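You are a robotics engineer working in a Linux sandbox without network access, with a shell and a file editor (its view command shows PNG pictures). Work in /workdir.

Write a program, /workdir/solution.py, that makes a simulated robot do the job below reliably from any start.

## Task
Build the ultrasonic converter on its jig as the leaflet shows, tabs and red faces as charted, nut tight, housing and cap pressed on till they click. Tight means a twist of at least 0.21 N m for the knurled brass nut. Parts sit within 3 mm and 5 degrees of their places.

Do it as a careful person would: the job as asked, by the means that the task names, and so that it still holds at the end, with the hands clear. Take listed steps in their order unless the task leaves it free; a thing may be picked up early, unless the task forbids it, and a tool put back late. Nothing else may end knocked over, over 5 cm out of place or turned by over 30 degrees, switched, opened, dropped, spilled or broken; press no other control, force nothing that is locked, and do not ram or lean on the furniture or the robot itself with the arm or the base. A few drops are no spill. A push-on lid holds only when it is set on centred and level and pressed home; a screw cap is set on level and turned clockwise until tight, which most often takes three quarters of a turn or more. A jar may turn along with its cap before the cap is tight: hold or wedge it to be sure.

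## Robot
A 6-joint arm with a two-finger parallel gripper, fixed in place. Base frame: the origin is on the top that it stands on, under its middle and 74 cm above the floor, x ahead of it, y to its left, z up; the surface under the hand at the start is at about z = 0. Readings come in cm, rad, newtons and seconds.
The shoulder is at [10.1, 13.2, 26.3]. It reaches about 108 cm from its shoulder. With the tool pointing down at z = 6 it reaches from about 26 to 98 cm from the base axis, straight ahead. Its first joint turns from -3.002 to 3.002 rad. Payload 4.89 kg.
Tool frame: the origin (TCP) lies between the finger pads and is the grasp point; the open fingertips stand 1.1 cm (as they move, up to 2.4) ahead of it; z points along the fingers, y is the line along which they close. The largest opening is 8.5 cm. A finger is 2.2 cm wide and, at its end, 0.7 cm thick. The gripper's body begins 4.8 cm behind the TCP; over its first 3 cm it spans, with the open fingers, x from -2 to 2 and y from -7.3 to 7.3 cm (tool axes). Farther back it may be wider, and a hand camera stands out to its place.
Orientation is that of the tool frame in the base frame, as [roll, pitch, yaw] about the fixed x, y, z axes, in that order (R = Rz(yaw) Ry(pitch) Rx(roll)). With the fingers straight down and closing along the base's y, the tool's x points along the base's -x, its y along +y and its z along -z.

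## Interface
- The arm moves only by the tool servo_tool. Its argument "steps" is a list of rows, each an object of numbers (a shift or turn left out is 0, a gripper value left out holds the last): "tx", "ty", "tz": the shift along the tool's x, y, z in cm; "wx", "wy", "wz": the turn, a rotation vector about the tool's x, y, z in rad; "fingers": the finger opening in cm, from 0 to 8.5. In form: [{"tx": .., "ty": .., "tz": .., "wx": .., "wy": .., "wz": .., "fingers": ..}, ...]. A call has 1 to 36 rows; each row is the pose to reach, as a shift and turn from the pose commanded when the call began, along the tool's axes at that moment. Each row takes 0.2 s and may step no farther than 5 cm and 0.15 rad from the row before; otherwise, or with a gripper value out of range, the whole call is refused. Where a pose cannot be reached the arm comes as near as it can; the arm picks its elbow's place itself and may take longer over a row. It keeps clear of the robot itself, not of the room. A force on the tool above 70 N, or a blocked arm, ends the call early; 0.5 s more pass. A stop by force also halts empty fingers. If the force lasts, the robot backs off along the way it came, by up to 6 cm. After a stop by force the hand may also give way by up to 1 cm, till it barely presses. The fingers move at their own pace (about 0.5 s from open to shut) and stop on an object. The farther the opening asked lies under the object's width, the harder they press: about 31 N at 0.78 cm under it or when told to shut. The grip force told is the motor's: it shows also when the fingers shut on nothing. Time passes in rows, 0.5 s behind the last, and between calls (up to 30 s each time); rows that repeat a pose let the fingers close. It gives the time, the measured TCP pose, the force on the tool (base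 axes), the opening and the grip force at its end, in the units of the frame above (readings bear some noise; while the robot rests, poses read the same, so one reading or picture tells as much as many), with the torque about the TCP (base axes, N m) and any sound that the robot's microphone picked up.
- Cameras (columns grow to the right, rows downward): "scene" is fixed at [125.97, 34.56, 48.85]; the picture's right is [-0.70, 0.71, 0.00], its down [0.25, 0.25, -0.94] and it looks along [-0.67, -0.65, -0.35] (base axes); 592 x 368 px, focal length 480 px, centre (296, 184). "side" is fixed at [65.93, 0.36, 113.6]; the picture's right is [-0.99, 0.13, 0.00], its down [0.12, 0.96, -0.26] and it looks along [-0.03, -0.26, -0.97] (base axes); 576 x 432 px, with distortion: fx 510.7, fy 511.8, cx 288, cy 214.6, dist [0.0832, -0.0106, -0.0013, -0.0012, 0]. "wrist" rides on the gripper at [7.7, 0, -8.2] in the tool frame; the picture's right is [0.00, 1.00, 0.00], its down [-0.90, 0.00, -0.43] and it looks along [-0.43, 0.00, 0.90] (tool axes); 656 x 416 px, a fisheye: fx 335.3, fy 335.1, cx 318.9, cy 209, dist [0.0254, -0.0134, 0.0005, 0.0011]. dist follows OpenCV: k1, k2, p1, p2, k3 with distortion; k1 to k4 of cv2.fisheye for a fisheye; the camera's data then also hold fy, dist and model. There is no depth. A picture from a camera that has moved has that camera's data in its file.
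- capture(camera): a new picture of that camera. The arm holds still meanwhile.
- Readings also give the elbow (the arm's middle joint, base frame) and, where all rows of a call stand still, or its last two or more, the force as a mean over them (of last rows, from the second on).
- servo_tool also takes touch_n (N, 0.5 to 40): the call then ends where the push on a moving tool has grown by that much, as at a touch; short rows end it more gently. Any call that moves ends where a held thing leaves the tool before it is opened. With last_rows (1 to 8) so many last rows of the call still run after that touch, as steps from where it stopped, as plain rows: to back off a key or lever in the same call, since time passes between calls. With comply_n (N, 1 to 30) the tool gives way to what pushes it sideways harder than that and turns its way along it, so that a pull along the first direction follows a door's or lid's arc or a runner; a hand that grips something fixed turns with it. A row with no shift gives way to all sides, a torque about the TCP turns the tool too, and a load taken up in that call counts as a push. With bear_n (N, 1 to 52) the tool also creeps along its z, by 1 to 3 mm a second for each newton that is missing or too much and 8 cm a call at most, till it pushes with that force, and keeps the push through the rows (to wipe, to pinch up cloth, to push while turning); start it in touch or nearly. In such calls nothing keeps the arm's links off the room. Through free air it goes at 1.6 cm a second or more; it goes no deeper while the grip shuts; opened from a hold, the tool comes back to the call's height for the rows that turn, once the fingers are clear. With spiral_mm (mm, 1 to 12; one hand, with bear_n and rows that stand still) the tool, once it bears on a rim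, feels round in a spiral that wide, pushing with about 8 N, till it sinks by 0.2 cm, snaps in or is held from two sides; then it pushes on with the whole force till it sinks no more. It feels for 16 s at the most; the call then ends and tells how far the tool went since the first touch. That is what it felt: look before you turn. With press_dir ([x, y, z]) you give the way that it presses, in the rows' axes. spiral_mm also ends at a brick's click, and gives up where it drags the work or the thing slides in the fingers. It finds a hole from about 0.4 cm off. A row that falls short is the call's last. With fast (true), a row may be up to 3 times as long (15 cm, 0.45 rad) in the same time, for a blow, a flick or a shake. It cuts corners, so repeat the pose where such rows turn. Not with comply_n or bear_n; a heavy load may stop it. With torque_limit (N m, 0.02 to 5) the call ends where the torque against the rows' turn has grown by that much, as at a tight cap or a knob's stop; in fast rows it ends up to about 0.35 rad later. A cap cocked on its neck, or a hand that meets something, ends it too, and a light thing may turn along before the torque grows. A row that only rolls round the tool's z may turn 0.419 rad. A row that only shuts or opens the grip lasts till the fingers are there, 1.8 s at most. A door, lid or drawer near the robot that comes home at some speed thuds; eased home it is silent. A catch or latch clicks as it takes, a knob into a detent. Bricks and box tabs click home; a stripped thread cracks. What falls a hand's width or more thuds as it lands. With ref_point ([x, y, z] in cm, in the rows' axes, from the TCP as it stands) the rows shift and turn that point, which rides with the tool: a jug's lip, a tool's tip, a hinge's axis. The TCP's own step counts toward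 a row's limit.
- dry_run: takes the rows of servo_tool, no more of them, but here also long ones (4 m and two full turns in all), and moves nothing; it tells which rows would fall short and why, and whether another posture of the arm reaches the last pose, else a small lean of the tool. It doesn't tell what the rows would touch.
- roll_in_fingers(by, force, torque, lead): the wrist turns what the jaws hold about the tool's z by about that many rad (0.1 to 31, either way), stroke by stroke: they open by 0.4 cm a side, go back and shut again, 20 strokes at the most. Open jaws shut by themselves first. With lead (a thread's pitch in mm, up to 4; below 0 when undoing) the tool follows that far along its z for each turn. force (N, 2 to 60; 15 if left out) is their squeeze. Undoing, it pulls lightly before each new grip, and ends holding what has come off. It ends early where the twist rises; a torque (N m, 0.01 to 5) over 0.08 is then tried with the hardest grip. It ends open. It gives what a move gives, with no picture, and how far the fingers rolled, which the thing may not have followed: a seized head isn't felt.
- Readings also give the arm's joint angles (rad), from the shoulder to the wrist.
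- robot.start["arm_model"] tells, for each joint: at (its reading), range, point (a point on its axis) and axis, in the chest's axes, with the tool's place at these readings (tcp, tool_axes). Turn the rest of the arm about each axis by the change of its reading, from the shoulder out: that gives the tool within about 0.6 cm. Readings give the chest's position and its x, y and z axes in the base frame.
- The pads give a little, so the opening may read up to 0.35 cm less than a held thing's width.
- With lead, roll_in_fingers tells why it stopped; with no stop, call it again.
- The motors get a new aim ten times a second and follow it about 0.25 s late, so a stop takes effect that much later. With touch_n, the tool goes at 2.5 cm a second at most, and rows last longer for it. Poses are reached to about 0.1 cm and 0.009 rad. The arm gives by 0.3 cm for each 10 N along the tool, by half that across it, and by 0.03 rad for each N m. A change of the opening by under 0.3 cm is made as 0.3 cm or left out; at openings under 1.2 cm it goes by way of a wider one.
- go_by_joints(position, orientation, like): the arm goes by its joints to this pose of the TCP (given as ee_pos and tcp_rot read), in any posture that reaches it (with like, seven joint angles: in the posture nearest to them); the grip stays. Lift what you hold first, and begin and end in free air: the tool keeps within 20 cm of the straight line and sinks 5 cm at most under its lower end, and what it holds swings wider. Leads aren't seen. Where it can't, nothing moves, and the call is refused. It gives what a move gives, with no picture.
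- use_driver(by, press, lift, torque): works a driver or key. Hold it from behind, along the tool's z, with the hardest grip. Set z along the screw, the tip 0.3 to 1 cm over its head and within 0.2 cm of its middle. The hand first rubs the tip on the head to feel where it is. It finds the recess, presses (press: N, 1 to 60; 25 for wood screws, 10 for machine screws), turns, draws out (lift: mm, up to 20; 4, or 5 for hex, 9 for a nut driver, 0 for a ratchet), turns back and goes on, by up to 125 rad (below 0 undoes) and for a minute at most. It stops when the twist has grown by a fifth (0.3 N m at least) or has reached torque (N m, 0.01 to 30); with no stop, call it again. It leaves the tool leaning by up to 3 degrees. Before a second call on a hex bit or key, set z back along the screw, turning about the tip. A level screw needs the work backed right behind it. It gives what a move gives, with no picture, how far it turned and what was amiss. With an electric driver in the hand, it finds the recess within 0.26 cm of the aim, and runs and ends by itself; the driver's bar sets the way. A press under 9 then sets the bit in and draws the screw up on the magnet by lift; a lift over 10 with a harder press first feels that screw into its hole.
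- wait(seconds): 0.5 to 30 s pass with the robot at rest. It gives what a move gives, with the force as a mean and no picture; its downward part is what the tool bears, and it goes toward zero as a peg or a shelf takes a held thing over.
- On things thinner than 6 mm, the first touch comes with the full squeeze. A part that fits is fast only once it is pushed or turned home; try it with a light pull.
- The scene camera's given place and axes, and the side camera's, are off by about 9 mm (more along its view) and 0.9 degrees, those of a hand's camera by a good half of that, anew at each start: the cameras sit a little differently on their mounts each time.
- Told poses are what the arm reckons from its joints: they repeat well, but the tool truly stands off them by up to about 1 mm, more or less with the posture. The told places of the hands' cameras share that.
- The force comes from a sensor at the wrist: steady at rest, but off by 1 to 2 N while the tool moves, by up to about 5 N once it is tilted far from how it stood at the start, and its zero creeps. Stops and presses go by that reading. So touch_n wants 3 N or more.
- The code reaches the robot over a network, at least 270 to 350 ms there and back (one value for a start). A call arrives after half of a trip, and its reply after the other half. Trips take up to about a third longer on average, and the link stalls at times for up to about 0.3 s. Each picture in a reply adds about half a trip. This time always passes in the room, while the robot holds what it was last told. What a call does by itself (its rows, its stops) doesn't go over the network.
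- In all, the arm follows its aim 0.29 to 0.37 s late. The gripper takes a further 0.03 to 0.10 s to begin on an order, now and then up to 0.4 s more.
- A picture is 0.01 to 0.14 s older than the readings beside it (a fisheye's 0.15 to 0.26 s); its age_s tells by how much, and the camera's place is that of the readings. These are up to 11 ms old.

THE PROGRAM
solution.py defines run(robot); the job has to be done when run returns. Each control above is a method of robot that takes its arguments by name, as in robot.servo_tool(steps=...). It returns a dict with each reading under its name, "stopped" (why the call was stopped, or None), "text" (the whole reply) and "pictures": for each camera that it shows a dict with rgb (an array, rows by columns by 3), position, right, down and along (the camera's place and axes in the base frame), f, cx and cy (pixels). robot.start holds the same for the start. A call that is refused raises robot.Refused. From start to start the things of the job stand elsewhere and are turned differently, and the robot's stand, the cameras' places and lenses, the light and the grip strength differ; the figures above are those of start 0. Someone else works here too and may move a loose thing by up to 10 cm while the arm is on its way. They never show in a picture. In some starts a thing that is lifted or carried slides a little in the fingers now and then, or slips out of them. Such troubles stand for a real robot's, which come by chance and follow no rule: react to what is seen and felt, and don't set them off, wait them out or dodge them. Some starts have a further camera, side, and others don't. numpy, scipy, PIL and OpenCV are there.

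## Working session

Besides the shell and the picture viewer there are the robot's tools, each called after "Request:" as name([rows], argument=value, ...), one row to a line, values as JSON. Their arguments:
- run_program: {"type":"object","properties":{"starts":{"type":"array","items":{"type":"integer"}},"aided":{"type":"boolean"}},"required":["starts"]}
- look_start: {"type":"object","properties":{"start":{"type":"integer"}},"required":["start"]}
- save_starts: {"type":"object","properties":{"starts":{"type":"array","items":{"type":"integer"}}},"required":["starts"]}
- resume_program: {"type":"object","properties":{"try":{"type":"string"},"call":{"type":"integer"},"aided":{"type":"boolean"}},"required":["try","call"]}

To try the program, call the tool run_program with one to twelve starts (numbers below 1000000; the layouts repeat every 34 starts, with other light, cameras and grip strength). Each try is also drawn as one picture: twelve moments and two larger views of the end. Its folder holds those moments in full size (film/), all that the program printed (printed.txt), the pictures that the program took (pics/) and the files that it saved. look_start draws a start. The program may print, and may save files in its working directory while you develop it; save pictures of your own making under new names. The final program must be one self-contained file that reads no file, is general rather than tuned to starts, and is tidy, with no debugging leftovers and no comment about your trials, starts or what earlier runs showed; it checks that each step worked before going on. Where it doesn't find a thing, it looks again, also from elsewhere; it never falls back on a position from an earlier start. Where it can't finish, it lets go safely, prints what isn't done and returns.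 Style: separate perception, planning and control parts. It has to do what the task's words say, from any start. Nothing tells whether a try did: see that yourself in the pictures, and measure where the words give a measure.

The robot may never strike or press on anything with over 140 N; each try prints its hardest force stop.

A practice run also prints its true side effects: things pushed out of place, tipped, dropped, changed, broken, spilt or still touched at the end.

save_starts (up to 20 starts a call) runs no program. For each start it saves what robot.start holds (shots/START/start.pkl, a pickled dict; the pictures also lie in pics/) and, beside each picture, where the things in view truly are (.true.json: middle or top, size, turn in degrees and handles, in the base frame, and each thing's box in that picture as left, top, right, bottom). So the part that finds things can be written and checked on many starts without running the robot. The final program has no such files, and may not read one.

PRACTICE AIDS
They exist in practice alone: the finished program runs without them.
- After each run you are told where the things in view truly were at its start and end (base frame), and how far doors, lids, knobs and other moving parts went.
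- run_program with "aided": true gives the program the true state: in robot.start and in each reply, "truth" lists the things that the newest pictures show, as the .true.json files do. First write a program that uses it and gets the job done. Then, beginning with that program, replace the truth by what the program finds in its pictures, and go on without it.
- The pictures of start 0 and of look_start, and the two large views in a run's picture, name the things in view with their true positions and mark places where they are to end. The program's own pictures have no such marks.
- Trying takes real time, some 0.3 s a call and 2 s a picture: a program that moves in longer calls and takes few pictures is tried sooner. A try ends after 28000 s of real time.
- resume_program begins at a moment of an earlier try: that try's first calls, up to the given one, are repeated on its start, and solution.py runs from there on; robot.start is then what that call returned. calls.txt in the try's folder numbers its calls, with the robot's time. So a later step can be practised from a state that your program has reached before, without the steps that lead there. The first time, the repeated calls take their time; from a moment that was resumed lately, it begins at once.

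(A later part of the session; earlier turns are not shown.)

```bash
cd /workdir/dev; cat src/f_parts.py src/g_bench.py
```

```text
# ----------------------------------------------------------------------------
# Perception: the parts
# ----------------------------------------------------------------------------

def shiny(test):
    """A metal's colour, or the glare that may hide it."""
    return lambda c: np.maximum(test(c), 0.5 * ramp(c[..., 0], 170, 200) * ramp(c[..., 1], 150, 180))


COLOURS = {SLEEVE: is_white, ELECTRODE: shiny(is_copper), RING: is_white, MASS: is_neutral,
           WASHER: is_neutral, NUT: shiny(is_brass), HOUSING: is_black, CAP: is_red}


def tab_outline(eye=None):
    reach, side, height = TAB
    path = [(ELECTRODE.radius, 0.05), (reach - 0.05, 0.05), (reach - 0.05, height - 0.05)]
    edges = [_stroke((a[0], y, a[1]), (b[0], y, b[1]), 4) for a, b in zip(path, path[1:]) for y in (side, -side)]
    return np.vstack(edges + [_stroke((x, -side, z), (x, side, z), 4) for x, z in path[1:]])


def part_outline(kind, eye, tab=True):
    """A part's edges in its own frame, as an eye at this place sees them."""
    half = kind.height / 2
    ends = (half, -half) if kind.height > 0.5 else (np.copysign(half, eye[2]),)
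    cuts = [kind.bevel / 2 * (z > 0 or kind.two_way) for z in ends]
    edges = [_circle(kind.radius - cut, z - np.sign(z) * cut, int(14 + 12 * kind.radius)) for z, cut in zip(ends, cuts)]
    edges += [_circle(kind.bore, z, int(10 + 12 * kind.bore)) for z in ends if z < 0 or not kind.closed]
    if kind is RING:
        edges += [_circle(radius, half, int(10 + 12 * radius)) for radius in RING_FACE]
    if kind.height > 1:
        edges.append(_flanks(kind.radius, -half, half, eye, int(2.5 * kind.height)))
    if kind is HOUSING:
        radius, length = CONNECTOR
        edges += [_circle(radius, half + length, 12), _flanks(radius, half + 0.2, half + length, eye, 5),
                  _circle(FLANGE[0], half + FLANGE[1], 16)]
    edges = np.vstack(edges)
    if kind is ELECTRODE and tab:
        edges = np.vstack([edges[edges[:, 0] < kind.radius - 0.08], tab_outline()])
    points = edges[:, :3]
    hidden = Cylinder(Pose(np.zeros(3)), kind.radius, half).hides(eye, points, -0.02 - kind.bevel / 2)
    at_near_end = points + (eye - points) * ((np.copysign(half, eye[2]) - points[:, 2]) / (eye[2] - points[:, 2]))[:, None]
    through_bore = np.maximum(np.hypot(*points.T[:2]) - 0.15, np.hypot(*at_near_end.T[:2])) < kind.bore - 0.12
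    return edges[~hidden | (through_bore & (not kind.closed))]


def part_patches(kind, eye):
    """Points on the part's skin that face the eye, each lot with the colour that it should have."""
    half, up = kind.height / 2, np.copysign(1, eye[2])
    around = heading(np.linspace(0, 2 * np.pi, 14, endpoint=False))
    inner = 0 if kind.closed else kind.bore
    points = [(inner + f * (kind.radius - inner)) * around + up * half * UP for f in (0.35, 0.65)]
    normals = [np.tile(up * UP, (28, 1))]
    if kind.height > 1:
        points += [kind.radius * around + f * half * UP for f in (-0.7, -0.25, 0.25, 0.7)]
        normals += [around] * 4
    points, normals = np.vstack(points), np.vstack(normals)
    patches = [(points[(unit(eye - points) * normals).sum(1) > 0.4], is_red if kind is RING and up > 0 else COLOURS[kind])]
    if kind is HOUSING:
        pin = grid([-0.2, 0.2], [-0.2, 0.2], half + np.array([0.7, 1.0]))
        body = Cylinder(Pose(np.zeros(3)), kind.radius, half)
        patches.append((pin[~body.hides(eye, pin, 0.1)], is_neutral))
    return patches


def colour_match(views, thing, others=(), ground=None):
    """How well the pictures show the thing's colours at its place, and the ground's round it (0 to 1).

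    With no ground given, the thing may be in the hand's shade, where white looks grey."""
    matches = [[0.5], [0.5], [0.5]]
    for view in views:
        eye = thing.pose.into(view.pose.p)
        patches = dict(enumerate(part_patches(thing.kind, eye)))
        if ground is not None:
            patches[2] = (part_fringe(thing.kind, eye), ground)
        for index, (local, test) in patches.items():
            points = thing.pose.out(local)
            points = points[view.shows(points) & in_sight(view.pose.p, points, others)]
            if len(points):
                matches[index].extend((is_neutral if test is is_white and not ground else test)(view.colours(points)))
    skin, pin, fringe = map(np.mean, matches)
    return float(skin * (0.5 + 0.5 * pin if thing.kind is HOUSING else 1) * (1 if ground is None else 0.2 + 0.8 * fringe))


def part_fringe(kind, eye):
    """Points that show just outside a part's round body."""
    gap = 0.012 * np.linalg.norm(eye) + 0.1
    half = kind.height / 2
    points = np.vstack([_circle(kind.radius + gap, z, 16)[:, :3] for z in (-half, 0, half)])
    return points[~Cylinder(Pose(np.zeros(3)), kind.radius, half).hides(eye, eye + 2 * (points - eye), gap / 2)]


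def ground_under(bench, thing):
    return is_bench if bench.levels(thing.pose.p) == [0.0] else is_neutral


def attitudes(kind, any_way):
    """The ways a part may rest: as it is laid out, or after a fall."""
    ways = [turn(np.pi / 2 * heading(a)) for a in np.arange(0, np.pi if kind.height > 2 else 2 * np.pi, np.pi / 14)]
    flat = [np.eye(3), FLIPPED] if kind is RING or (any_way and not kind.two_way) else [np.eye(3)]
    if not any_way:
        return ways if kind is HOUSING else flat
    leaning = [turn(0.45 * heading(a)) @ axes for a in np.arange(8) * np.pi / 4 for axes in flat]
    return flat + (leaning if kind.height < kind.radius * 1.2 else []) + (ways if kind.height > 1 else [])


def _window(image, corner, size):
    return image[corner[1]:corner[1] + size, corner[0]:corner[0] + size]


def open_ground(view, solids):
    """The pixels that show free room just over the bench."""
    height, width = view.image.shape[:2]
    columns, rows = np.arange(4, width, 8), np.arange(4, height, 8)
    points = view.on_level(grid(columns, rows, 0)[:, :2], 1.5)
    free = view.shows(points) & in_sight(view.pose.p, points, solids) & view.is_near(points)
    return cv2.resize(free.reshape(len(rows), -1).astype(np.float32), (width, height))


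def spot_parts(view, kind, ways, free):
    """The places in one picture that look most like a part, as rough things."""
    tile, pad = 40, 160
    tests = [is_red, is_white] if kind is RING else [COLOURS[kind]]
    colours = {test: np.pad(test(view.image) * free, pad) for test in tests}
    edges = np.pad(view.edge_maps, ((0, 0), (pad, pad), (pad, pad)))
    peaks = []
    for corner in grid(*[np.arange(0, size, tile) for size in free.shape[::-1]], 0)[:, :2].astype(int):
        if max(_window(image, corner + pad - 8, tile + 16).sum() for image in colours.values()) < 25:
            continue
        middle = corner + tile // 2
        for axes in ways:
            level = (0.0 if kind is HOUSING else 1.0) - Thing(kind, Pose(np.zeros(3), axes)).foot
            pose = Pose(view.on_level(middle, level), axes)
            eye = pose.into(view.pose.p)

            def corners(local):
                return np.clip(np.rint(view.project(pose.out(local)) - middle), -pad, pad - tile).astype(int) + corner + pad

            skin, test = part_patches(kind, eye)[0]
            score = sum(_window(colours[test], at, tile) for at in corners(skin)) / (len(skin) + 1)
            if np.max(score) < 0.45:
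                continue
            rim = part_outline(kind, eye, tab=False)
            along = view.project(pose.out(rim[:, :3] + 0.01 * rim[:, 3:])) - view.project(pose.out(rim[:, :3]))
            across = np.rint(np.arctan2(along[:, 1], along[:, 0]) * 8 / np.pi + 4).astype(int) % 8
            score *= sum(_window(edges[k], at, tile) for k, at in zip(across, corners(rim[:, :3]))) / len(rim)
            best = corner + np.unravel_index(score.argmax(), score.shape)[::-1]
            peaks.append((score.max(), Thing(kind, Pose(view.on_level(best, level), axes))))
    return _distinct([thing for score, thing in sorted(peaks, key=lambda p: -p[0]) if score > 0.1])[:12]


def _distinct(things):
    """Of things in one place, the first few that differ in attitude or height."""
    kept = []
    for thing in things:
        near = [t for t in kept if level_gap(t.pose.p, thing.pose.p) < thing.kind.radius]
        if len(near) < 3 and all(t.pose.axis @ thing.pose.axis < 0.8 or abs(t.foot - thing.foot) > 0.5 for t in near):
            kept.append(thing)
    return kept


def turn_to_tab(views, pose, others, yaws):
    """An electrode's pose, turned about its axis to where the pictures show its tab best, and how well (0 to 1)."""
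    rim = tab_outline()
    skin = np.vstack([grid([2.05, 2.2], [-0.35, 0, 0.35], 0.05), grid([2.35], [-0.35, 0, 0.35], [0.4, 0.8])])
    scores = np.zeros((len(yaws), len(views)))
    for i, j in np.ndindex(scores.shape):
        turned, view = pose @ Pose.level(np.zeros(3), yaws[i]), views[j]
        points = turned.out(skin)
        seen = view.shows(points) & in_sight(view.pose.p, points, others)
        gap, clearness = Probe(view, lambda eye: rim, turned, 1, others).nearest_edges(1)
        scores[i, j] = ((clearness * ramp(np.abs(gap), 2.5, 0.5)).sum() / len(rim)
                        + 0.5 * (is_coppery(view.colours(points)) * seen).mean()) / 1.5
    best = scores.sum(1).argmax()
    return pose @ Pose.level(np.zeros(3), yaws[best]), float(scores[best].max() + scores[best].mean()) / 2


@dataclass
class Sighting:
    thing: Thing
    score: float


def best_views(views, point, others, count=4):
    """The nearest views that show a point."""
    views = [view for view in views
             if view.shows(point, 1.0) and view.is_near(point) and in_sight(view.pose.p, point, others)]
    return sorted(views, key=lambda view: np.linalg.norm(view.pose.p - point))[:count]


def fit_part(views, thing, spread, others=(), ground=None, reaches=(3, 2, 1.5), axes=np.eye(3), tab=False):
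    """Refine a part's pose; the score tells how well edges and colours bear it out."""
    if not views:
        return Sighting(thing, 0.0)
    fit = fit_edges(views, partial(part_outline, thing.kind, tab=tab), thing.pose, spread, reaches, others, axes)
    thing = thing.at(fit.pose)
    return Sighting(thing, fit.support * colour_match(views, thing, others, ground))


def settle(views, thing, bench, any_way):
    """Fit a part that rests somewhere: level, unless it clearly leans."""
    others = bench.fixtures()
    views, ground = best_views(views, thing.pose.p + UP, others), ground_under(bench, thing)
    free = Sighting(thing, 0.0)
    if any_way:
        free = fit_part(views, thing, (1, 1, 0.3, 0.2, 0.2, 0.2), others, ground, (4, 3, 2, 1.5))
    even = levelled(free.thing, bench)
    level = fit_part(views, even, (1, 1, 1e-3, 1e-3, 1e-3, 0.2), others, ground, (4, 2.5, 1.5))
    return level if level.score > 0.9 * free.score else free


def levelled(thing, bench):
    """The nearest pose in which the thing stands or lies squarely on the ground."""
    axis = unit(thing.pose.axis * ([1, 1, 0] if thing.lying else UP))
    swing = np.cross(thing.pose.axis, axis)
    even = thing.at(Pose(thing.pose.p, turn(unit(swing) * np.arcsin(np.linalg.norm(swing))) @ thing.pose.R))
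    level = min(bench.levels(thing.pose.p), key=lambda z: abs(z - even.foot))
    return even.at(even.pose.shifted((level - even.foot) * UP))


def find_parts(fresh, views, kind, bench, any_way=False, count=1):
    """Sightings of a kind of part in the fresh views, where no other is known to be; the likeliest first."""
    others = bench.fixtures()
    levels = (0.0, BOARD[2], PEG_LEVEL) if any_way else (PEG_LEVEL if kind in ON_PEGS else 0.0,)
    roughs = []
    for view in fresh:
        for spot in spot_parts(view, kind, attitudes(kind, any_way), open_ground(view, others)):
            for level in levels:
                place = view.on_level(view.project(spot.pose.p), spot.pose.p[2] - spot.foot + level)
                rough = spot.at(Pose(place, spot.pose.R))
                if not bench.is_taken(rough) and min(abs(level - z) for z in bench.levels(place)) < 0.3:
                    roughs += [rough] + [rough.at(rough.pose @ Pose(np.zeros(3), FLIPPED))] * (kind.closed and spot.lying)
    roughs.sort(key=lambda t: -colour_match(best_views(views, t.pose.p + UP, others), t, others, ground_under(bench, t)))
    found = [settle(views, rough, bench, any_way) for rough in _distinct(roughs)[:2 * count + 4 + 6 * any_way]]
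    return sorted((s for s in found if not bench.is_taken(s.thing)), key=lambda s: -s.score)


def with_tab(views, thing, others, swing=np.pi):
    """The thing turned, by up to `swing`, as the pictures show its tab; the score tells how clearly they do.

    An electrode that leans may also lie upside down."""
    if thing.kind is not ELECTRODE:
        return Sighting(thing, 1.0)
    if not views:
        return Sighting(thing, 0.0)
    pose = thing.pose
    if swing > 1:
        faces = [face for face in (pose, pose @ Pose(np.zeros(3), FLIPPED)) if face.axis[2] > 0 or thing.lean > 0.1]
        turned = [turn_to_tab(views, face, others, np.arange(-swing, swing, 0.04)) for face in faces]
        pose, swing = max(turned, key=lambda t: t[1])[0], 0.1
    pose, score = turn_to_tab(views, pose, others, np.linspace(-swing, swing, 41))
    fit = fit_part(views, thing.at(pose), (0.03, 0.03, 1e-3, 1e-3, 1e-3, 0.05), others, None, (1.5, 1.5), pose.R, True)
    return Sighting(fit.thing, score)


def confirm(view, thing, bench):
    """Find a known part again in a close view."""
    others = bench.fixtures()
    moved = thing.at(slide(view, partial(part_outline, thing.kind, tab=False), thing.pose, 8, others=others))
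    swing = 0.1 if thing.lying else 1e-3
    found = fit_part([view], moved, (0.5, 0.5, 1e-3, 1e-3, 1e-3, swing), others)
    return Sighting(with_tab([view], found.thing, others, 0.3).thing, found.score)


def held_fits(view, thing):
    outline, axes = partial(part_outline, thing.kind, tab=False), view.hand.R
    kept = fit_edges([view], outline, thing.pose, (0.15, 0.1, 0.03, 0.01, 0.02, 1e-3), (8, 5, 3, 2, 1.5), axes=axes)
    sunk = slide(view, outline, thing.pose, 22, np.array([UP, axes[:, 1]]))
    slid = fit_edges([view], outline, sunk, (0.15, 0.1, 0.4, 0.02, 0.15, 1e-3), (6, 4, 3, 2, 1.5), axes=axes)
    return kept, slid


def fit_held(view, thing):
    """Where a held thing is now; it may have slid in the fingers since it was taken."""
    kept, slid = held_fits(view, thing)
    moved = np.linalg.norm(kept.pose.p - thing.pose.p) > 0.3 or slid.support > kept.support + 0.2
    fit = slid if moved else kept
    return Sighting(with_tab([view], thing.at(fit.pose), (), 0.3).thing, fit.support)


def find_on_bolt(views, step, bench):
    """The step's part on the bolt: squarely on its seat, unless it clearly hangs or lies the wrong way up."""
    kind, others = step.kind, replace(bench, loose=[]).solids()
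    ways = [axes for axes in attitudes(kind, True) if abs(axes[2, 2]) > 0.5]
    roughs = [Thing(kind, bench.jig @ Pose(step.seat.p + rise * UP, axes))
              for rise in np.arange(0, max(BOLT_TOP - step.foot, 1.3) + 0.2, 0.25) for axes in ways]

    def likeness(rough):
        probes = [Probe(view, partial(part_outline, kind, tab=False), rough.pose, 2, others) for view in views]
        clearness = np.concatenate([probe.nearest_edges(2)[1] for probe in probes])
        return clearness.sum() / (len(clearness) + 8) * colour_match(views, rough, others)

    seated = fit_part(views, Thing(kind, bench.jig @ step.seat), (0.1, 0.1, 0.04, 0.005, 0.005, 1e-3), others)
    free = max((fit_part(views, rough, (0.1, 0.1, 0.2, 0.15, 0.15, 1e-3), others, reaches=(4, 3, 2, 1.5))
                for rough in sorted(roughs, key=likeness)[-6:]), key=lambda s: s.score)
    body = seated if seated.score > 0.8 * free.score else free
    tab = with_tab(views, body.thing, others)
    return Sighting(tab.thing, min(body.score, tab.score))


def find_seat(view, bench, held, step):
    """The jig's frame as this view has it, shifted to the middle of what the held part must go over."""
    hiding = [solid for thing in bench.built + [held] for solid in thing.solids()]
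    jig = fit_edges([view], jig_outline, bench.jig, (0.2, 0.2, 0.1, 0.002, 0.002, 0.01), (3, 2, 1.5), hiding).pose
    guides = [thing for thing in bench.built if thing.kind is {ELECTRODE: SLEEVE, RING: SLEEVE, CAP: HOUSING}.get(step.kind)]
    for guide in guides:
        hiding = [solid for thing in bench.built + [held] if thing is not guide for solid in thing.solids()]
        centred = guide.at(Pose(np.r_[jig.p[:2], jig.p[2] + guide.pose.p[2]], jig.R))
        fit = fit_edges([view], partial(part_outline, guide.kind), centred.pose, (0.08, 0.08, 0.02, 0.003, 0.003, 1e-3),
                        others=hiding + [jig_solids(jig)[-1]] * (guide.kind is SLEEVE))
        if fit.support > 0.3:
            return jig.shifted(np.clip(fit.pose.p - centred.pose.p, -0.12, 0.12) * [1, 1, 0])
    return jig


# ----------------------------------------------------------------------------
# Perception: the boards, the leaflet and the chart
# ----------------------------------------------------------------------------

CELL = 0.5
BENCH_X, BENCH_Y = np.arange(-66, 66, CELL), np.arange(-42, 42, CELL)


def _match_plan(views, jig, solids, level, patches, yaws):
    """Lay a pattern of (points, colour test) on the bench as seen from above.

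    Gives the best score for each cell of the plan, and the pose that goes with it."""
    cells = jig.out(grid(BENCH_X, BENCH_Y, level))
    seen = np.array([view.shows(cells) & in_sight(view.pose.p, cells, solids) for view in views])
    colours = np.array([view.colours(cells) for view in views])
    plans = [((test(colours) * seen).sum(0) + 0.1) / (seen.sum(0) + 0.2) for _, test in patches]
    plans = [plan.reshape(len(BENCH_Y), -1).astype(np.float32) for plan in plans]
    scores = []
    for yaw in yaws:
        score = 0.0
        for plan, (points, _) in zip(plans, patches):
            kernel = np.zeros((101, 101), np.float32)
            columns, rows = np.rint(points @ turn(yaw * UP).T / CELL + 50).astype(int).T[:2]
            np.add.at(kernel, (rows, columns), 1 / len(points) / len(patches))
            score = score + cv2.filter2D(plan, -1, kernel, borderType=cv2.BORDER_CONSTANT)
        scores.append(score.ravel())
    return cells * [1, 1, 0], np.max(scores, 0), jig.yaw + yaws[np.argmax(scores, 0)]


def _best_places(cells, scores, yaws, least, apart, count=2):
    places = []
    while len(places) < count and scores.max() > least:
        best = scores.argmax()
        places.append(Pose.level(cells[best], yaws[best]))
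        scores = scores * (np.linalg.norm(cells - cells[best], axis=1) > apart)
    return places


def board_outline(eye):
    return _rectangle(-np.array(BOARD[:2]), BOARD[:2], BOARD[2], 14)


def card_outline(eye):
    width, height, lean = CARD
    rise = np.array([0, np.tan(lean), 1]) * height / 2
    feet = np.array([[-width, 0, 0], [width, 0, 0]])
    return np.vstack([_stroke(*feet, 40)] + [_stroke(foot, foot + rise, 16) for foot in feet])


def find_cards(views, jig):
    """The leaflet and the chart, by the line where paper meets the bench."""
    width, along = CARD[0], np.linspace(-CARD[0] + 1, CARD[0] - 1, 30)
    patches = [(grid(along, [0.3, 0.7], 0), is_white), (grid(along, [-0.8, -1.4], 0), lambda c: 1 - is_white(c)),
               (grid([-width - 1.6, -width - 1, width + 1, width + 1.6], [0, 0.5], 0), is_bench)]
    match = _match_plan(views, jig, jig_solids(jig) + STAND, 0.5, patches, np.radians(np.arange(-40, 41, 2)))
    return [fit_edges(views, card_outline, pose, (2, 2, 1e-3, 1e-3, 1e-3, 0.1), (8, 5, 3, 2), STAND).pose
            for pose in _best_places(*match, 0.7, 38)]


def find_boards(views, bench):
    """The two peg boards: dark oblongs with the bench all round them."""
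    x, y, z = BOARD
    patches = [(_rectangle((0.6 - x, 0.6 - y), (x - 0.6, y - 0.6), 0, 14)[:, :3], is_dark),
               (_rectangle((-x - 1, -y - 1), (x + 1, y + 1), 0, 14)[:, :3], lambda c: 1 - is_dark(c))]
    solids = bench.fixtures()
    match = _match_plan(views, bench.jig, solids, z, patches, np.radians(np.arange(0, 180, 3)))
    return [fit_edges(views, board_outline, pose, (1, 1, 1e-3, 1e-3, 1e-3, 0.1), (5, 3, 2), solids).pose
            for pose in _best_places(*match, 0.75, 2 * y)]


def least_seen(views, bench, around, spread, tried):
    """The middle of the patch of bench that the views have shown worst; nearer to `around` counts more."""
    solids = bench.fixtures() + [Cylinder.between(Pose(SHOULDER * [1, 1, 0]), 9, 10, 36)]
    cells = bench.jig.out(grid(np.arange(-56, 57, 2), np.arange(-28, 23, 2), 1.5))
    cells = cells[np.min([solid.distance(cells) for solid in solids], 0) > 0.5]
    seen = sum(view.shows(cells, 1.0) * in_sight(view.pose.p, cells, solids, 1.0)
               * ramp(np.linalg.norm(cells - view.pose.p, axis=1), 58, 38) for view in views)
    need = 0.15 ** seen / (1 + (np.linalg.norm(cells - around, axis=1) / spread) ** 3)
    gain = np.exp(-((cells[:, None] - cells[None]) ** 2).sum(-1) / 120) @ need
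    for point in tried:
        gain *= 1 - 0.9 * np.exp(-((cells - point) ** 2).sum(-1) / 60)
    return cells[np.argmax(gain * np.sqrt(need))]
```

```bash
cd /workdir/dev; cat src/m_arm.py src/n_grasp.py
```

```text
# ----------------------------------------------------------------------------
# Planning: the arm and the room it needs
# ----------------------------------------------------------------------------

SHOULDER = np.array([6.0, 0.0, 26.3])
UPPER_ARM, FOREARM, SIDESTEP, WRIST, HAND = 42.5, 39.2, 13.4, 10.0, 24.2
JOINT_LOW = np.array([-2.85, -1.5, 0.3, -1.05, 0.5, -2.9])
JOINT_HIGH = np.array([2.85, 1.85, 2.7, 4.65, 2.64, 2.9])


def joints_for(tool, slack=0.0):
    """The six joint angles for a tool pose (elbow up), or None if it is out of reach."""
    wrist = tool.p - HAND * tool.axis - SHOULDER
    reach = np.hypot(wrist[0], wrist[1])
    if reach < SIDESTEP + 1:
        return None
    base = wrap(bearing(wrist) - np.arcsin(SIDESTEP / reach))
    ahead, left = heading(base), heading(base + np.pi / 2)
    link = unit(np.cross(tool.axis, left))
    end = wrist - SIDESTEP * left - WRIST * link
    bend = (end @ end - UPPER_ARM ** 2 - FOREARM ** 2) / (2 * UPPER_ARM * FOREARM)
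    if abs(bend) > 1:
        return None
    elbow = np.arccos(bend)
    lift = np.arctan2(end @ ahead, end[2]) - np.arctan2(FOREARM * np.sin(elbow), UPPER_ARM + FOREARM * bend)
    pitch = lift + elbow - np.arctan2(-link[2], link @ ahead)
    roll = np.arctan2(np.cross(-link, tool.R[:, 0]) @ tool.axis, -link @ tool.R[:, 0])
    joints = np.array([base, lift, elbow, pitch, np.arccos(tool.axis @ left), roll])
    return joints if (joints >= JOINT_LOW - slack).all() and (joints <= JOINT_HIGH + slack).all() else None


def arm_at(joints):
    """The tool pose and the places of the elbow and the three wrist joints."""
    base, lift, bend, pitch, swing, roll = joints
    ahead, left = heading(base), heading(base + np.pi / 2)

    def along(angle):
        return np.sin(angle) * ahead + np.cos(angle) * UP

    elbow = SHOULDER + UPPER_ARM * along(lift)
    first = elbow + FOREARM * along(lift + bend)
    link = along(np.pi / 2 + lift + bend - pitch)
    second = first + SIDESTEP * left
    third = second + WRIST * link
    z = np.cos(swing) * left + np.sin(swing) * np.cross(left, link)
    x = -np.cos(roll) * link - np.sin(roll) * np.cross(z, link)
    return Pose(third + HAND * z, np.stack([x, np.cross(z, x), z], 1)), (elbow, first, second, third)


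def _balls(start, end, radius, count):
    return np.c_[np.linspace(start, end, count), np.full(count, radius)]


def _skin(low, high, spacing):
    """Points all over a box's surface."""
    points = grid(*[np.linspace(a, b, int((b - a) / spacing) + 2) for a, b in zip(low, high)])
    return points[((points == low) | (points == high)).any(1)]


@lru_cache(maxsize=None)
def finger_points(opening):
    return np.vstack([_skin(low, high, 0.8 if high[2] > 0 else 1.1) for low, high in finger_boxes(opening)])


def thing_points(thing):
    """Points on the rims of a thing's round bodies."""
    around = heading(np.linspace(0, 2 * np.pi, 12, endpoint=False))
    return np.vstack([solid.pose.out(solid.radius * around + z * UP) for solid in thing.solids()
                      if isinstance(solid, Cylinder) for z in (-solid.half, 0, solid.half)])


HAND_BALLS = np.vstack([_balls([0, 0, -11], [0, 0, -24], 4.2, 5),
                        [[8.2, 0, -9.3, 2.3], [5.3, 0, -10.5, 1.6], [-4.5, 0, -10.5, 2.3]]])


def _nearest(solids, points, radii=0.0):
    gaps = [(points[:, 2] - radii).min()] + [(solid.distance(points) - radii).min() for solid in solids]
    return float(min(gaps))


def _apart(balls, others):
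    gaps = np.linalg.norm(balls[:, None, :3] - others[None, :, :3], axis=-1) - balls[:, 3:] - others[:, 3]
    return float(gaps.min())


def arm_room(joints, solids):
    """The least gap of arm, wrist and camera to the solids, the bench and the robot itself."""
    tool, (elbow, first, second, third) = arm_at(joints)
    left = heading(joints[0] + np.pi / 2)
    trunk = np.vstack([_balls(SHOULDER - 14 * UP, SHOULDER + 2 * UP, 7.0, 4),
                       _balls(SHOULDER, SHOULDER + 15 * left, 7.0, 4),
                       _balls(SHOULDER + 13.8 * left, elbow + 13.8 * left, 5.5, 10)])
    forearm = _balls(elbow, first, 4.8, 10)
    wrist = np.vstack([_balls(first, second, 5.0, 4), _balls(1.4 * second - 0.4 * third, third, 5.0, 4),
                       [[*(third - 3 * tool.axis), 4.5]]])
    hand = np.c_[tool.out(HAND_BALLS[:, :3]), HAND_BALLS[:, 3]]
    fingers = _balls(tool.out([0, -4, -4]), tool.out([0, 4, -4]), 4.0, 3)
    upper = np.vstack([_balls(SHOULDER + 13.8 * left, elbow + 13.8 * left, 7.5, 12),
                       _balls(elbow, elbow + 13.8 * left, 6.0, 4)])
    body = np.vstack([upper, forearm, wrist, hand])
    return min(_nearest(solids + STAND, body[:, :3], body[:, 3]),
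               _apart(np.vstack([forearm[-1:], wrist, hand, fingers]), trunk),
               _apart(np.vstack([hand[[0, 1, 5, 6, 7]], fingers]), np.vstack([forearm, wrist[:2]])))


def finger_room(tool, opening, solids):
    """The least gap of the fingers to the solids, the bench and the robot's stand."""
    near = [s for s in solids + STAND if s.distance(tool.p) < 16]
    return _nearest(near, tool.out(finger_points(round(opening, 1))))


def has_room(tool, opening, solids, gap, arm_gap=1.0):
    joints = joints_for(tool)
    return (joints is not None and finger_room(tool, opening, solids) >= gap
            and arm_room(joints, solids) >= arm_gap)


def line(start, end, step=4.0, swing=0.12):
    """Poses along the straight way from one pose to another, without the first."""
    rotation = Rotation.from_matrix(start.R.T @ end.R).as_rotvec()
    count = int(max(np.linalg.norm(end.p - start.p) / step, np.linalg.norm(rotation) / swing)) + 1
    return [Pose(start.p + f * (end.p - start.p), start.R @ turn(f * rotation))
            for f in np.arange(1, count + 1) / count]


def _sweep(start, end):
    """Joint angles from one posture to another, in steps that fit a row."""
    poses = [arm_at(joints)[0] for joints in np.linspace(start, end, 7)]
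    pace = max(max(np.linalg.norm(a.p - b.p) / 4.5, a.angle_to(b) / 0.135) for a, b in zip(poses, poses[1:]))
    return list(np.linspace(start, end, int(6 * pace) + 2)[1:])


def _lookouts(joints):
    """Postures above a given one, from which the way across the bench is likelier to be free."""
    tool = arm_at(joints)[0]
    lifted = [joints_for(tool.shifted(rise * UP)) for rise in (6, 14)]
    hub = np.array([joints[0], 0.05, 1.85, 1.9, np.pi / 2, joints[5]])
    return [[]] + [[q] for q in lifted if q is not None] + [[hub]] + [[q, hub] for q in lifted if q is not None]


def _wander(start, end, is_free):
    """A route found by growing free moves at random from both ends till they meet, or None."""
    chance, trees = np.random.default_rng(0), ([[start]], [[end]])
    for count in range(500):
        ours, theirs = trees[count % 2], trees[1 - count % 2]
        aim = start + chance.random() * (end - start) + chance.normal(0, 0.4, 6)
        branch = min(ours, key=lambda b: np.linalg.norm(b[-1] - aim))
        tip = branch[-1] + chance.uniform(0.1, 0.4) * unit(aim - branch[-1])
        if is_free([branch[-1], tip]):
            ours.append(branch + [tip])
            other = min(theirs, key=lambda b: np.linalg.norm(b[-1] - tip))
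            if is_free([tip, other[-1]]):
                route = ours[-1] + other[::-1]
                return route[::-1] if count % 2 else route
    return None


def plan_path(joints, goal, opening, solids, load=None):
    """Tool poses from a posture to a goal that keep clear of all; `load` is a held thing in the tool frame."""
    end = joints_for(goal)
    if end is None:
        return None
    carried = None if load is None else thing_points(load)

    def room(q):
        tool = arm_at(q)[0]
        gaps = [finger_room(tool, opening, solids), arm_room(q, solids)]
        return min(gaps + ([] if load is None else [_nearest(solids + STAND, tool.out(carried))]))

    ends = [(arm_at(q)[0].p, room(q)) for q in (joints, end)]

    def enough(q):
        tool = arm_at(q)[0]
        same = joints_for(tool, 0.1)
        return (same is not None and np.allclose(same, q, atol=0.01)
                and room(q) >= min([2.5] + [gap - 0.3 + 0.1 * np.linalg.norm(tool.p - p) for p, gap in ends]))

    def is_free(route):
        return all(enough(q) for a, b in zip(route, route[1:]) for q in np.linspace(a, b, 2 * len(_sweep(a, b)) + 1)[1:])

    routes = [[joints, *rise, *fall[::-1], end] for rise in _lookouts(joints) for fall in _lookouts(end)]
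    routes.sort(key=lambda r: np.abs(np.diff(r, axis=0))[:, :5].sum() + 0.1 * len(r))
    route = next(filter(is_free, routes), None) or _wander(joints, end, is_free)
    return route and [arm_at(q)[0] for a, b in zip(route, route[1:]) for q in _sweep(a, b)]


# ----------------------------------------------------------------------------
# Planning: how to take a thing and where to set it
# ----------------------------------------------------------------------------

STANDOFF = 7.0      # the fingers come and go from this far back
CAMERA = np.array([7.7, 0.0, -8.2])
TILTS = np.radians([0, 10, -10, 20, -20, 30, -30, 40, -40, 50, -50, 60, -60, 70, -70])
TOPPLE = np.radians(68)     # a disc that is let go at this lean falls on its face


def pointing_down(facing, tilt=0.0):
    """Tool axes with the camera towards `facing`, and the fingers swung that way by `tilt`."""
    return turn(facing * UP) @ FLIPPED @ turn([0, tilt, 0])


def backed(tool, by):
    return tool.shifted(-by * tool.axis)


def holding(load, place):
    """The tool pose that brings a held thing to a place."""
    return place @ load.pose.inverse()


@dataclass
class Grasp:
    """A way to take a thing: the tool's pose, and the thing as it then lies in the tool frame."""
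    tool: Pose
    load: Thing
    width: float
    gape: float

    @property
    def opening(self):
        return self.width + self.gape

    @property
    def thing(self):
        return self.load.at(self.tool @ self.load.pose)

    @property
    def way_out(self):
        """Straight up off the peg or the bolt, then back along the fingers."""
        lifted = self.tool.shifted(max(1.5, (BOLT_TOP + 1 - self.thing.foot) * self.thing.on_bolt) * UP)
        return [lifted, backed(lifted, STANDOFF - 1.5)]

    @property
    def slant(self):
        """The swing about the closing line from the tool's -z to the thing's z."""
        return float(np.arctan2(self.load.pose.axis[0], -self.load.pose.axis[2]))

    def following(self, thing):
        return replace(self, tool=holding(self.load, thing.pose))


def _across_lying(thing, facing, tilt, roll):
    """The pads go as low as the ground allows, and no nearer to the foot than standing it up will.

    `roll` swings the hand round the thing's axis."""
    kind, axes = thing.kind, pointing_down(facing, tilt)
    top = -np.sign(axes[:, 2] @ thing.pose.axis) * thing.pose.axis if kind.two_way and tilt else thing.pose.axis
    corners = np.array([[x, 0, fingertip(2 * kind.radius)] for x in (-1.1, 1.1)]) @ axes.T
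    along = (-0.2 if kind is HOUSING else 0.2 - kind.height / 2) - (corners @ top).min()
    depth = min((kind.radius - 0.15 - (kind.radius + 1.1) * abs(np.sin(roll))) / np.cos(roll), 1.9)
    swing = turn(roll * thing.pose.axis)
    return Pose(thing.pose.p + along * top - (depth + corners[:, 2].min()) * swing @ UP, swing @ axes)


def _round_standing(thing, facing, tilt, others):
    kind = thing.kind
    frame = thing.pose.R if thing.pose.axis[2] > 0 else thing.pose.R @ FLIPPED
    axes, corner = frame @ pointing_down(facing, tilt), 0.8 * np.clip(tilt / 0.8, -1, 1)
    spot = thing.pose.p + (kind.grip - kind.height / 2) * frame[:, 2]
    tool = Pose(spot - axes @ [-corner, 0, fingertip(2 * kind.radius)], axes)
    low = [solid for solid in others if solid.pose.p[2] < BOARD[2] and not isinstance(solid, Cylinder)]
    return tool.shifted(max(0.0, 0.1 - _nearest(low, tool.out(finger_points(round(2 * kind.radius, 1))))) * UP)


def _by_tab(thing, facing, tilt):
    """A flat electrode can't be pinched off the ground, but the edges of its tab can."""
    axes = thing.pose.R @ pointing_down(facing, tilt)
    spot = thing.pose.out([TAB[0] + 0.15, 0, 0.2 + 1.1 * abs(np.sin(tilt))])
    return Pose(spot - axes @ [0, 0, fingertip(2 * TAB[1])], axes)


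def _pads_hold(load):
    """Whether enough of the thing's flank lies between the pads."""
    flank = load.pose.out(np.outer(np.linspace(-0.5, 0.5, 21), load.kind.height * UP))
    inside = (np.abs(flank[:, 0]) < 1.0) & (flank[:, 2] < fingertip(2 * load.kind.radius) - 0.05)
    return inside.mean() * load.kind.height >= min(0.25 * load.kind.height, 1.0)


def _raw_grasps(thing, tilt, rolls, gape, others):
    def grasp(tool, width):
        return Grasp(tool, thing.at(tool.inverse() @ thing.pose), width, gape)

    if thing.kind is ELECTRODE and thing.pose.axis[2] > 0:
        return [grasp(_by_tab(thing, facing, tilt), 2 * TAB[1]) for facing in (np.pi, 0) if abs(tilt) < 0.75]
    if thing.lying:
        tools = [_across_lying(thing, bearing(thing.pose.axis) + way, tilt, roll) for way in (0, np.pi) for roll in rolls]
    else:
        facings = [22.5, -22.5, 157.5, -157.5] if thing.kind is ELECTRODE else np.arange(0, 360, 15)
        tools = [_round_standing(thing, facing, tilt, others) for facing in np.radians(facings)]
    return [g for g in (grasp(tool, 2 * thing.kind.radius) for tool in tools) if _pads_hold(g.load)]


def find_grasps(bench, thing, wanted, rolls=(0.0,)):
    """The wanted ways to take a thing, about the best first; they are worked out as they are asked for."""
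    others = bench.solids()
    for gape in (1.5, 0.7):
        for lean in np.unique(np.abs(TILTS)):
            found = []
            tilts = TILTS[np.abs(TILTS) == lean]
            for grasp in (g for tilt in tilts for g in _raw_grasps(thing, tilt, rolls, gape, others)):
                tool = grasp.tool
                stations = [tool, backed(tool, 3), backed(tool, STANDOFF), *grasp.way_out]
                if (wanted(grasp) and all(joints_for(pose) is not None for pose in stations)
                        and finger_room(tool, grasp.opening, thing.solids()) > 0.05
                        and finger_room(tool, grasp.width, others) > 0.03
                        and all(has_room(pose, grasp.opening, others, 0.05) for pose in stations)):
                    found.append(grasp)
            yield from sorted(found, key=lambda g: _awkwardness(g, others))


def _awkwardness(grasp, others):
    joints = joints_for(grasp.tool)
    fingers = grasp.tool.out(finger_points(round(grasp.opening, 1)))
    beside = min(solid.distance(fingers).min() for solid in others)
    cost = 3 * max(0, 1.0 - beside) + max(0, 4 - arm_room(joints, others)) + 0.1 * abs(joints[5])
    cost += 0.5 * (grasp.tool.R[2, 0] < -0.1) + 5 * abs(grasp.tool.R[2, 1])
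    return cost + 2 * (grasp.load.kind is ELECTRODE and grasp.load.pose.p[0] < 0)


def hover_rise(step):
    """How far over its seat a part is clear of the bolt, or the cap of the connector."""
    top = STEPS[0][1] + HOUSING.height + CONNECTOR[1] if step.kind is CAP else BOLT_TOP
    return top + 1.0 - step.foot


def release_gap(grasp, place):
    """How far over its seat a thing is let go, so that the fingertips stay above what is there."""
    tips = holding(grasp.load, place).out(grid([-1.1, 1.1], [0], fingertip(grasp.width)))
    return max(0.0, place.p[2] - grasp.load.kind.height / 2 + 0.12 - tips[:, 2].min())


def plan_fitting(bench, grasp, step):
    """A pose of the part on its seat, in the jig's frame, for which the hand has room all the way down."""
    solids, options = bench.solids(), []
    face = FLIPPED if step.kind.two_way and abs(grasp.slant) > np.pi / 2 else np.eye(3)
    for yaw in np.radians(np.arange(0, 360, 15)) if step.tab is None else [0]:
        seat = Pose(step.seat.p, turn(yaw * UP) @ step.seat.R @ face)
        tool = holding(grasp.load, bench.jig @ seat).shifted(release_gap(grasp, seat) * UP)
        if all(has_room(tool.shifted(f * hover_rise(step) * UP), grasp.opening, solids, 0.02) for f in (0, 0.5, 1.2)):
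            joints, across = joints_for(tool), abs(tool.R[:, 1] @ bench.jig.R[:, 0])
            options.append((3 * across + 0.3 * abs(joints[5]) + abs(joints[4] - np.pi / 2), seat))
    return min(options, key=lambda o: o[0])[1] if options else None


def upright_tilt(grasp, step):
    """The tool's tilt when it holds the thing the right way up."""
    turns = [0, np.pi] if step.kind.two_way else [0 if step.face > 0 else np.pi]
    return min((wrap(grasp.slant + t) for t in turns), key=abs)


def fits_on(step, grasp, slack=0.0):
    """Whether the grasp will do at the jig; what is screwed or pressed on is held from straight above."""
    return abs(upright_tilt(grasp, step)) < slack + (0.03 if step.kind in FASTENED else 0.55)


def righting_tilts(step, grasp):
    """The tool tilts at which the thing would be set down upright or, if upside down, half way there."""
    thing, leans = grasp.thing, np.zeros(1)
    if not (step.kind.two_way or thing.lying or thing.pose.axis[2] * step.face > 0):
        leans = np.array([1, -1]) * (np.pi / 2 if step.kind.closed else TOPPLE)
    return [tilt for tilt in wrap(upright_tilt(grasp, step) + leans) if -0.8 < tilt < 1.32]


def level_tilts(grasp, thing):
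    """The least tool tilt at which the thing would be set down squarely, about the way up that it is."""
    quarters = round(np.arccos(np.clip(thing.pose.axis[2], -1, 1)) / (np.pi / 2))
    return [min((wrap(grasp.slant + way * quarters * np.pi / 2) for way in (1, -1)), key=abs)]


def free_spots(bench):
    """Spots on the bench with room round them and for the arm, about the handiest first."""
    solids, given = bench.solids(), []
    spots = bench.jig.out(grid(np.arange(-39, 40, 3), np.arange(-21, 10, 3), 0.0))
    gaps = np.min([solid.distance(spots + UP) for solid in solids + STAND], 0)
    strain = np.abs(np.linalg.norm(spots[:, :2] - SHOULDER[:2], axis=1) - 58) + 30 * ramp(spots[:, 0], 15, -5)
    costs = 0.1 * strain + 0.03 * np.linalg.norm(spots - bench.jig.p, axis=1) + np.maximum(0, 10 - gaps)
    for spot in spots[np.argsort(costs)]:
        over = Pose(spot + 6 * UP, pointing_down(bearing(SHOULDER - spot)))
        if all(level_gap(spot, other) > 5 for other in given) and has_room(over, 0.0, solids, 1.0, 2.0):
            given.append(spot)
            yield spot


def plan_parking(bench, grasp, tilts, step):
    """Where to set a held thing down, with the tool at one of these tilts, so that it is better to take."""
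    solids = bench.solids()
    for spot in islice(free_spots(bench), 12):
        options = []
        for tilt in tilts:
            for facing in np.radians(np.arange(0, 360, 20)):
                parked = grasp.load.at(Pose(spot, pointing_down(facing, tilt) @ grasp.load.pose.R))
                parked = parked.at(parked.pose.shifted(-parked.foot * UP))
                tool = holding(grasp.load, parked.pose)
                drop = max(0.0, 0.1 - finger_room(tool, grasp.width, []))
                stations = [pose.shifted(drop * UP) for pose in (tool, tool.shifted(3 * UP), backed(tool, STANDOFF))]
                if (drop < 0.6 and _nearest(solids, thing_points(parked) + UP) > 0.9
                        and all(has_room(pose, grasp.opening, solids, 0.05) for pose in stations)):
                    joints = joints_for(stations[0])
                    cost = abs(joints[4] - np.pi / 2) + 0.2 * abs(joints[5]) + max(0, 5 - arm_room(joints, solids))
                    options.append((cost, parked))
        for _, parked in sorted(options, key=lambda o: o[0]):
            wanted = partial(righting_tilts if parked.lying or parked.pose.axis[2] * step.face < 0 else fits_on, step)
            if 0.3 < parked.lean < 1.4 or next(find_grasps(bench, parked, wanted), None):
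                return parked.pose
            if not parked.lying:
                break
    return None


@dataclass
class Plan:
    """Take a thing; park it for a better grasp, or else bring it to its seat."""
    thing: Thing
    grasp: Grasp
    parking: Pose = None


def plan_handling(bench, thing, step):
    """Plans that bring a thing to its seat, or else stand it up, or else move it; about the best first."""
    rest = replace(bench, loose=[t for t in bench.loose if t is not thing])
    for grasp in find_grasps(rest, thing, partial(fits_on, step)):
        if plan_fitting(rest, grasp, step) is not None:
            yield Plan(thing, grasp)
    level = partial(level_tilts, thing=thing)
    stages = [(lambda g: [t for t in righting_tilts(step, g) if t < 1.08], [0.0]),
              (partial(righting_tilts, step), [0.0]), (level, [0.0])]
    stages += [(level, [roll, -roll]) for roll in (0.2, 0.35, 0.5) if thing.lying]
    for tilts, rolls in stages:
        for grasp in islice(find_grasps(rest, thing, tilts, rolls), 6):
            parking = plan_parking(rest, grasp, tilts(grasp), step)
            if parking is not None:
                yield Plan(thing, grasp, parking)


def find_viewpoints(bench, joints, target, distance, tilts, facings=None, opening=8.5, sight=0.26):
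    """Tool poses from which the hand camera has a clear view of a point, the handiest first.

    The first of the tilts is the one wished for.  The point is to show `sight` rad from the tool's z, towards the fingers."""
    solids, screens, found = bench.solids(), replace(bench, jig=None, built=[]).fixtures(), []
    for tilt in tilts:
        for facing in np.radians(np.arange(0, 360, 20)) if facings is None else facings:
            axes = pointing_down(facing, tilt)
            eye = target - distance * axes @ [-np.sin(sight), 0, np.cos(sight)]
            tool = Pose(eye - axes @ CAMERA, axes)
            if has_room(tool, opening, solids, 2.0, 2.0) and in_sight(eye, target + UP, screens, 0.5):
                found.append((4 * abs(tilt - tilts[0]) + 0.4 * np.abs(joints_for(tool) - joints).sum(), tool))
    return [tool for _, tool in sorted(found, key=lambda f: f[0])]
```

```bash
cd /workdir/dev; cat src/p_control.py src/r_look.py
```

```text
# ----------------------------------------------------------------------------
# Control
# ----------------------------------------------------------------------------

GIVE = 0.03     # of the arm, in cm for each N along the tool
NUDGES = [np.zeros(3)] + [size * heading(k * 2 * np.pi / 6 + offset)
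                          for size, offset in ((0.08, 0.0), (0.16, 0.5)) for k in (0, 3, 1, 4, 2, 5)]


class Hand:
    """Turns poses in the base frame into the robot's calls, and keeps its last readings."""

    def __init__(self, robot):
        self.robot = robot
        self.clicks = 0
        self._note(robot.start)

    def _note(self, reply):
        self.reply = reply
        self.pose = Pose(np.array(reply["ee_pos"], float), Rotation.from_euler("xyz", reply["tcp_rot"]).as_matrix())
        self.joints = np.delete(reply["joint angles"], 2)
        self.opening = reply["grip_width"]
        self.clicks += any(sound in str(reply.get("heard")) for sound in ("snap", "click"))
        stopped = reply.get("stopped")
        if stopped and "left the tool" in stopped:
            raise Dropped("it slipped out of the fingers")
        return stopped

    def _rows(self, poses):
        rows = []
        for pose in poses:
            step = self.pose.inverse() @ pose
            values = np.r_[step.p, Rotation.from_matrix(step.R).as_rotvec()]
            rows.append(dict(zip(("tx", "ty", "tz", "wx", "wy", "wz"), map(float, values))))
        return rows

    def follow(self, poses, opening=None, **options):
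        """Go through the poses; tells whether the hand got to the last one unhindered."""
        poses = list(poses)
        while poses:
            poses = line(self.pose, poses[0], 4.9, 0.147)[:-1] + poses
            count = next((i for i, pose in enumerate(poses[:34]) if self.pose.angle_to(pose) > 2.8), 34)
            batch, poses = poses[:count], poses[count:]
            rows = self._rows(batch + batch[-1:])
            if opening is not None:
                rows[0]["fingers"] = float(np.clip(opening, 0, 8.5))
            if (self._note(self.robot.servo_tool(steps=rows, **options))
                    or np.linalg.norm(self.pose.p - batch[-1].p) > 1.0 or self.pose.angle_to(batch[-1]) > 0.06):
                return False
        return True

    def straight(self, goal, step=3.0, **options):
        return self.follow(line(self.pose, goal, step), **options)

    def shift(self, by, step=3.0, **options):
        return self.straight(self.pose.shifted(by), step, **options)

    def feel_down(self, goal, step, touch, slack=0.15, nudges=NUDGES):
        """Lower the hand to a pose; where it snags, ease off and try again a little to the side.

        Gives the sideways shift with which it got there, or None."""
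        for nudge in nudges:
            aim = goal.shifted(nudge)
            if nudge.any():
                self.shift(0.3 * UP)
                self.straight(aim.shifted((self.pose.p[2] - aim.p[2]) * UP))
            if self.straight(aim, step, touch_n=touch) or self.pose.p[2] - goal.p[2] < slack:
                return nudge
        return None

    def fingers(self, opening):
        self._note(self.robot.servo_tool(steps=[{"fingers": float(np.clip(opening, 0, 8.5))}] * 3))

    def holds(self, width):
        return self.reply["grip_force"] > 5 and abs(self.opening - width) < 0.55

    def press_home(self, forces):
        """Push along the fingers, harder each time, till something clicks; tells whether it did."""
        clicks = self.clicks
        for force in forces:
            self._note(self.robot.servo_tool(steps=[{"tz": 0.0}] * 12, bear_n=force))
            self._note(self.robot.servo_tool(steps=[{"tz": -GIVE * abs(self.reply["contact_force"][2])}] * 2))
            if self.clicks > clicks:
                return True
        return False

    def screw(self, by, torque, lead):
        """Turn a nut in the fingers; tells whether the twist rose to the torque."""
        stopped = self._note(self.robot.roll_in_fingers(by=by, force=20, torque=torque, lead=lead))
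        return "twist" in (stopped or "")

    def picture(self):
        return self.robot.capture(camera="wrist")["pictures"]["wrist"]


# ----------------------------------------------------------------------------
# The job: getting about and looking
# ----------------------------------------------------------------------------

SURE, DOUBTFUL = 0.45, 0.2      # scores of a sighting


class Scout:
    """Moves the hand through free air, and keeps the picture of the bench up to date."""

    def __init__(self, robot):
        self.hand = Hand(robot)
        self.bench = Bench()
        self.mount = None
        self.grasp = None

    def look(self):
        return View(self.hand.picture(), self.mount, self.hand.pose, self.hand.opening)

    def travel(self, goal, opening=None):
        """Go to a pose by a free way; tells whether the hand got there."""
        width = self.hand.opening if opening is None else opening
        path = plan_path(self.hand.joints, goal, width, self.bench.solids(), self.grasp and self.grasp.load)
        return path is not None and self.hand.follow(path, opening)

    def look_at(self, target, distance, tilts=(0, 0.3, -0.3, 0.6, -0.6, 0.85), facings=None):
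        """A view of a point from the handiest place, in a list that is empty if there is none."""
        for tool in find_viewpoints(self.bench, self.hand.joints, target, distance, tilts, facings)[:4]:
            if self.travel(tool, 8.5):
                return [self.look()]
        return []

    def find_jig(self):
        """Look for the jig where the start pictures hint at it, else all round; then measure it."""
        hints = [hint for picture in self.hand.robot.start["pictures"].values() for hint in spot_jig(View(picture))]
        hints = [bearing(pose.p - SHOULDER) for score, pose in sorted(hints, key=lambda h: -h[0])[:2] if score > 0.6]
        for way in hints + list(np.radians([0, -45, -90, 45, 90, -115, 115])):
            lookout = Pose(SHOULDER + 38 * heading(way) + 8 * UP, pointing_down(way + np.pi, -0.2))
            if self.travel(lookout, 8.5):
                for score, rough in spot_jig(self.look())[:1]:
                    views = self._measure_jig(rough) if score > 0.72 else None
                    if views:
                        return views
        raise Trouble("the jig was not found")

    def _place_jig(self, jig):
        """Until the leaflet and the chart are measured, keep off all the bench's back."""
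        self.bench.jig = jig
        self.bench.cards = [jig @ Pose.level([x, 13, 0]) for x in (-40, 0, 40)]

    def _measure_jig(self, rough):
        self._place_jig(rough)
        views = []
        for way, (distance, tilt) in enumerate(((24, 0.0), (20, -0.3), (28, -0.3), (23, 0.15), (19, -0.15))):
            facings = rough.yaw + np.pi * (0.4 * way + np.array([0, 0.15, -0.15]))
            views += self.look_at(rough.out(5 * UP), distance, (tilt, tilt / 2), facings)
        fit = calibrate(views)
        if fit is None or fit.support < 0.55:
            return None
        self.mount = fit.mount
        for view in views:
            view.remount(fit.mount)
        self._place_jig(fit.pose)
        return views

    def survey(self):
        """Find the jig, the leaflet, the chart, the boards and the parts."""
        views = self.find_jig()
        bench = self.bench
        side = np.sign(bench.jig.into(SHOULDER)[0])
        for x, y in ((38, -2), (19, -6), (0, 0), (-19, -6), (-38, -2)):
            views += self.look_at(bench.jig.out([side * x, y, 0]), 40)
        for x in (25, -25, 0, None):
            cards = find_cards(views, bench.jig)
            if len(cards) == 2:
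                bench.cards = cards
                break
            views += [] if x is None else self.look_at(bench.jig.out([x, 10, 0]), 42)
        self.search({step.kind for step in LEAFLET}, views, bench.jig.p, 100, any_way=False)
        bench.pegs = [Cylinder.between(Pose(t.pose.p * [1, 1, 0]), max(0.8, t.kind.radius - 0.6), BOARD[2], PEG_LEVEL)
                      for t in bench.loose if t.foot > BOARD[2]]

    def missing(self, kind):
        there = self.bench.loose + self.bench.built
        return sum(step.kind is kind for step in LEAFLET) - sum(thing.kind is kind for thing in there)

    def search(self, kinds, views, around, spread, any_way=True):
        """Look from more and more places, at first near `around`, till no part of these kinds is missing."""
        fresh, tried, doubted = list(views), [], []
        for count in range(16):
            if fresh:
                self._place_boards(find_boards(views, self.bench))
                self._take_stock(kinds, fresh, views, any_way or count > 7, doubted)
            if not any(self.missing(kind) for kind in kinds):
                return
            tried.append(least_seen(views, self.bench, around, spread, tried))
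            fresh = self.look_at(tried[-1], 32)
            views += fresh

    def _place_boards(self, boards):
        """Note the boards; what stands on one that has been moved has gone with it."""
        bench = self.bench
        for board in boards:
            old = min(bench.boards, key=lambda b: level_gap(b.p, board.p), default=None)
            if old is None or (len(bench.boards) < 2 and level_gap(old.p, board.p) > 12):
                bench.boards.append(board)
            elif 1.2 < level_gap(old.p, board.p) < 12:
                board = Pose.level(board.p, old.yaw + wrap(2 * (board.yaw - old.yaw)) / 2)
                for item in bench.pegs + bench.loose:
                    if (np.abs(old.into(item.pose.p))[:2] < BOARD[:2]).all():
                        item.pose = board @ old.inverse() @ item.pose
                old.p, old.R = board.p, board.R

    def _take_stock(self, kinds, fresh, views, any_way, doubted):
        bench = self.bench
        sightings = [s for kind in kinds if self.missing(kind)
                     for s in find_parts(fresh, views, kind, bench, any_way, self.missing(kind))]
        for sighting in sorted(sightings, key=lambda s: -s.score):
            thing = sighting.thing
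            if sighting.score < DOUBTFUL or not self.missing(thing.kind) or bench.is_taken(thing):
                continue
            if sighting.score > SURE and not any_way and thing.kind is not HOUSING:
                self._note_loose(thing, views)
            elif sum(t.kind is thing.kind and level_gap(t.pose.p, thing.pose.p) < 2 for t in doubted) < 1:
                doubted.append(thing)
                self.examine(thing, any_way)

    def examine(self, thing, any_way=True):
        """Look closely at a supposed part from two or three sides, and note it if it is there."""
        bench, target = self.bench, thing.pose.p
        distance = 21 + thing.kind.height / 2
        views = self.look_at(target, distance)
        for swing in (2.2, -2.2) if any_way else (2.2,):
            side = bearing(self.hand.pose.R[:, 0]) + swing + np.array([0, 0.5, -0.5])
            views += self.look_at(target, distance, (-0.25, 0.0, 0.6), side)
        for sighting in find_parts(views, views, thing.kind, bench, any_way)[:1]:
            if sighting.score > 0.75 * SURE:
                self._note_loose(sighting.thing, views)

    def _note_loose(self, thing, views):
        others = self.bench.fixtures()
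        self.bench.loose.append(with_tab(best_views(views, thing.pose.p + UP, others), thing, others).thing)
```

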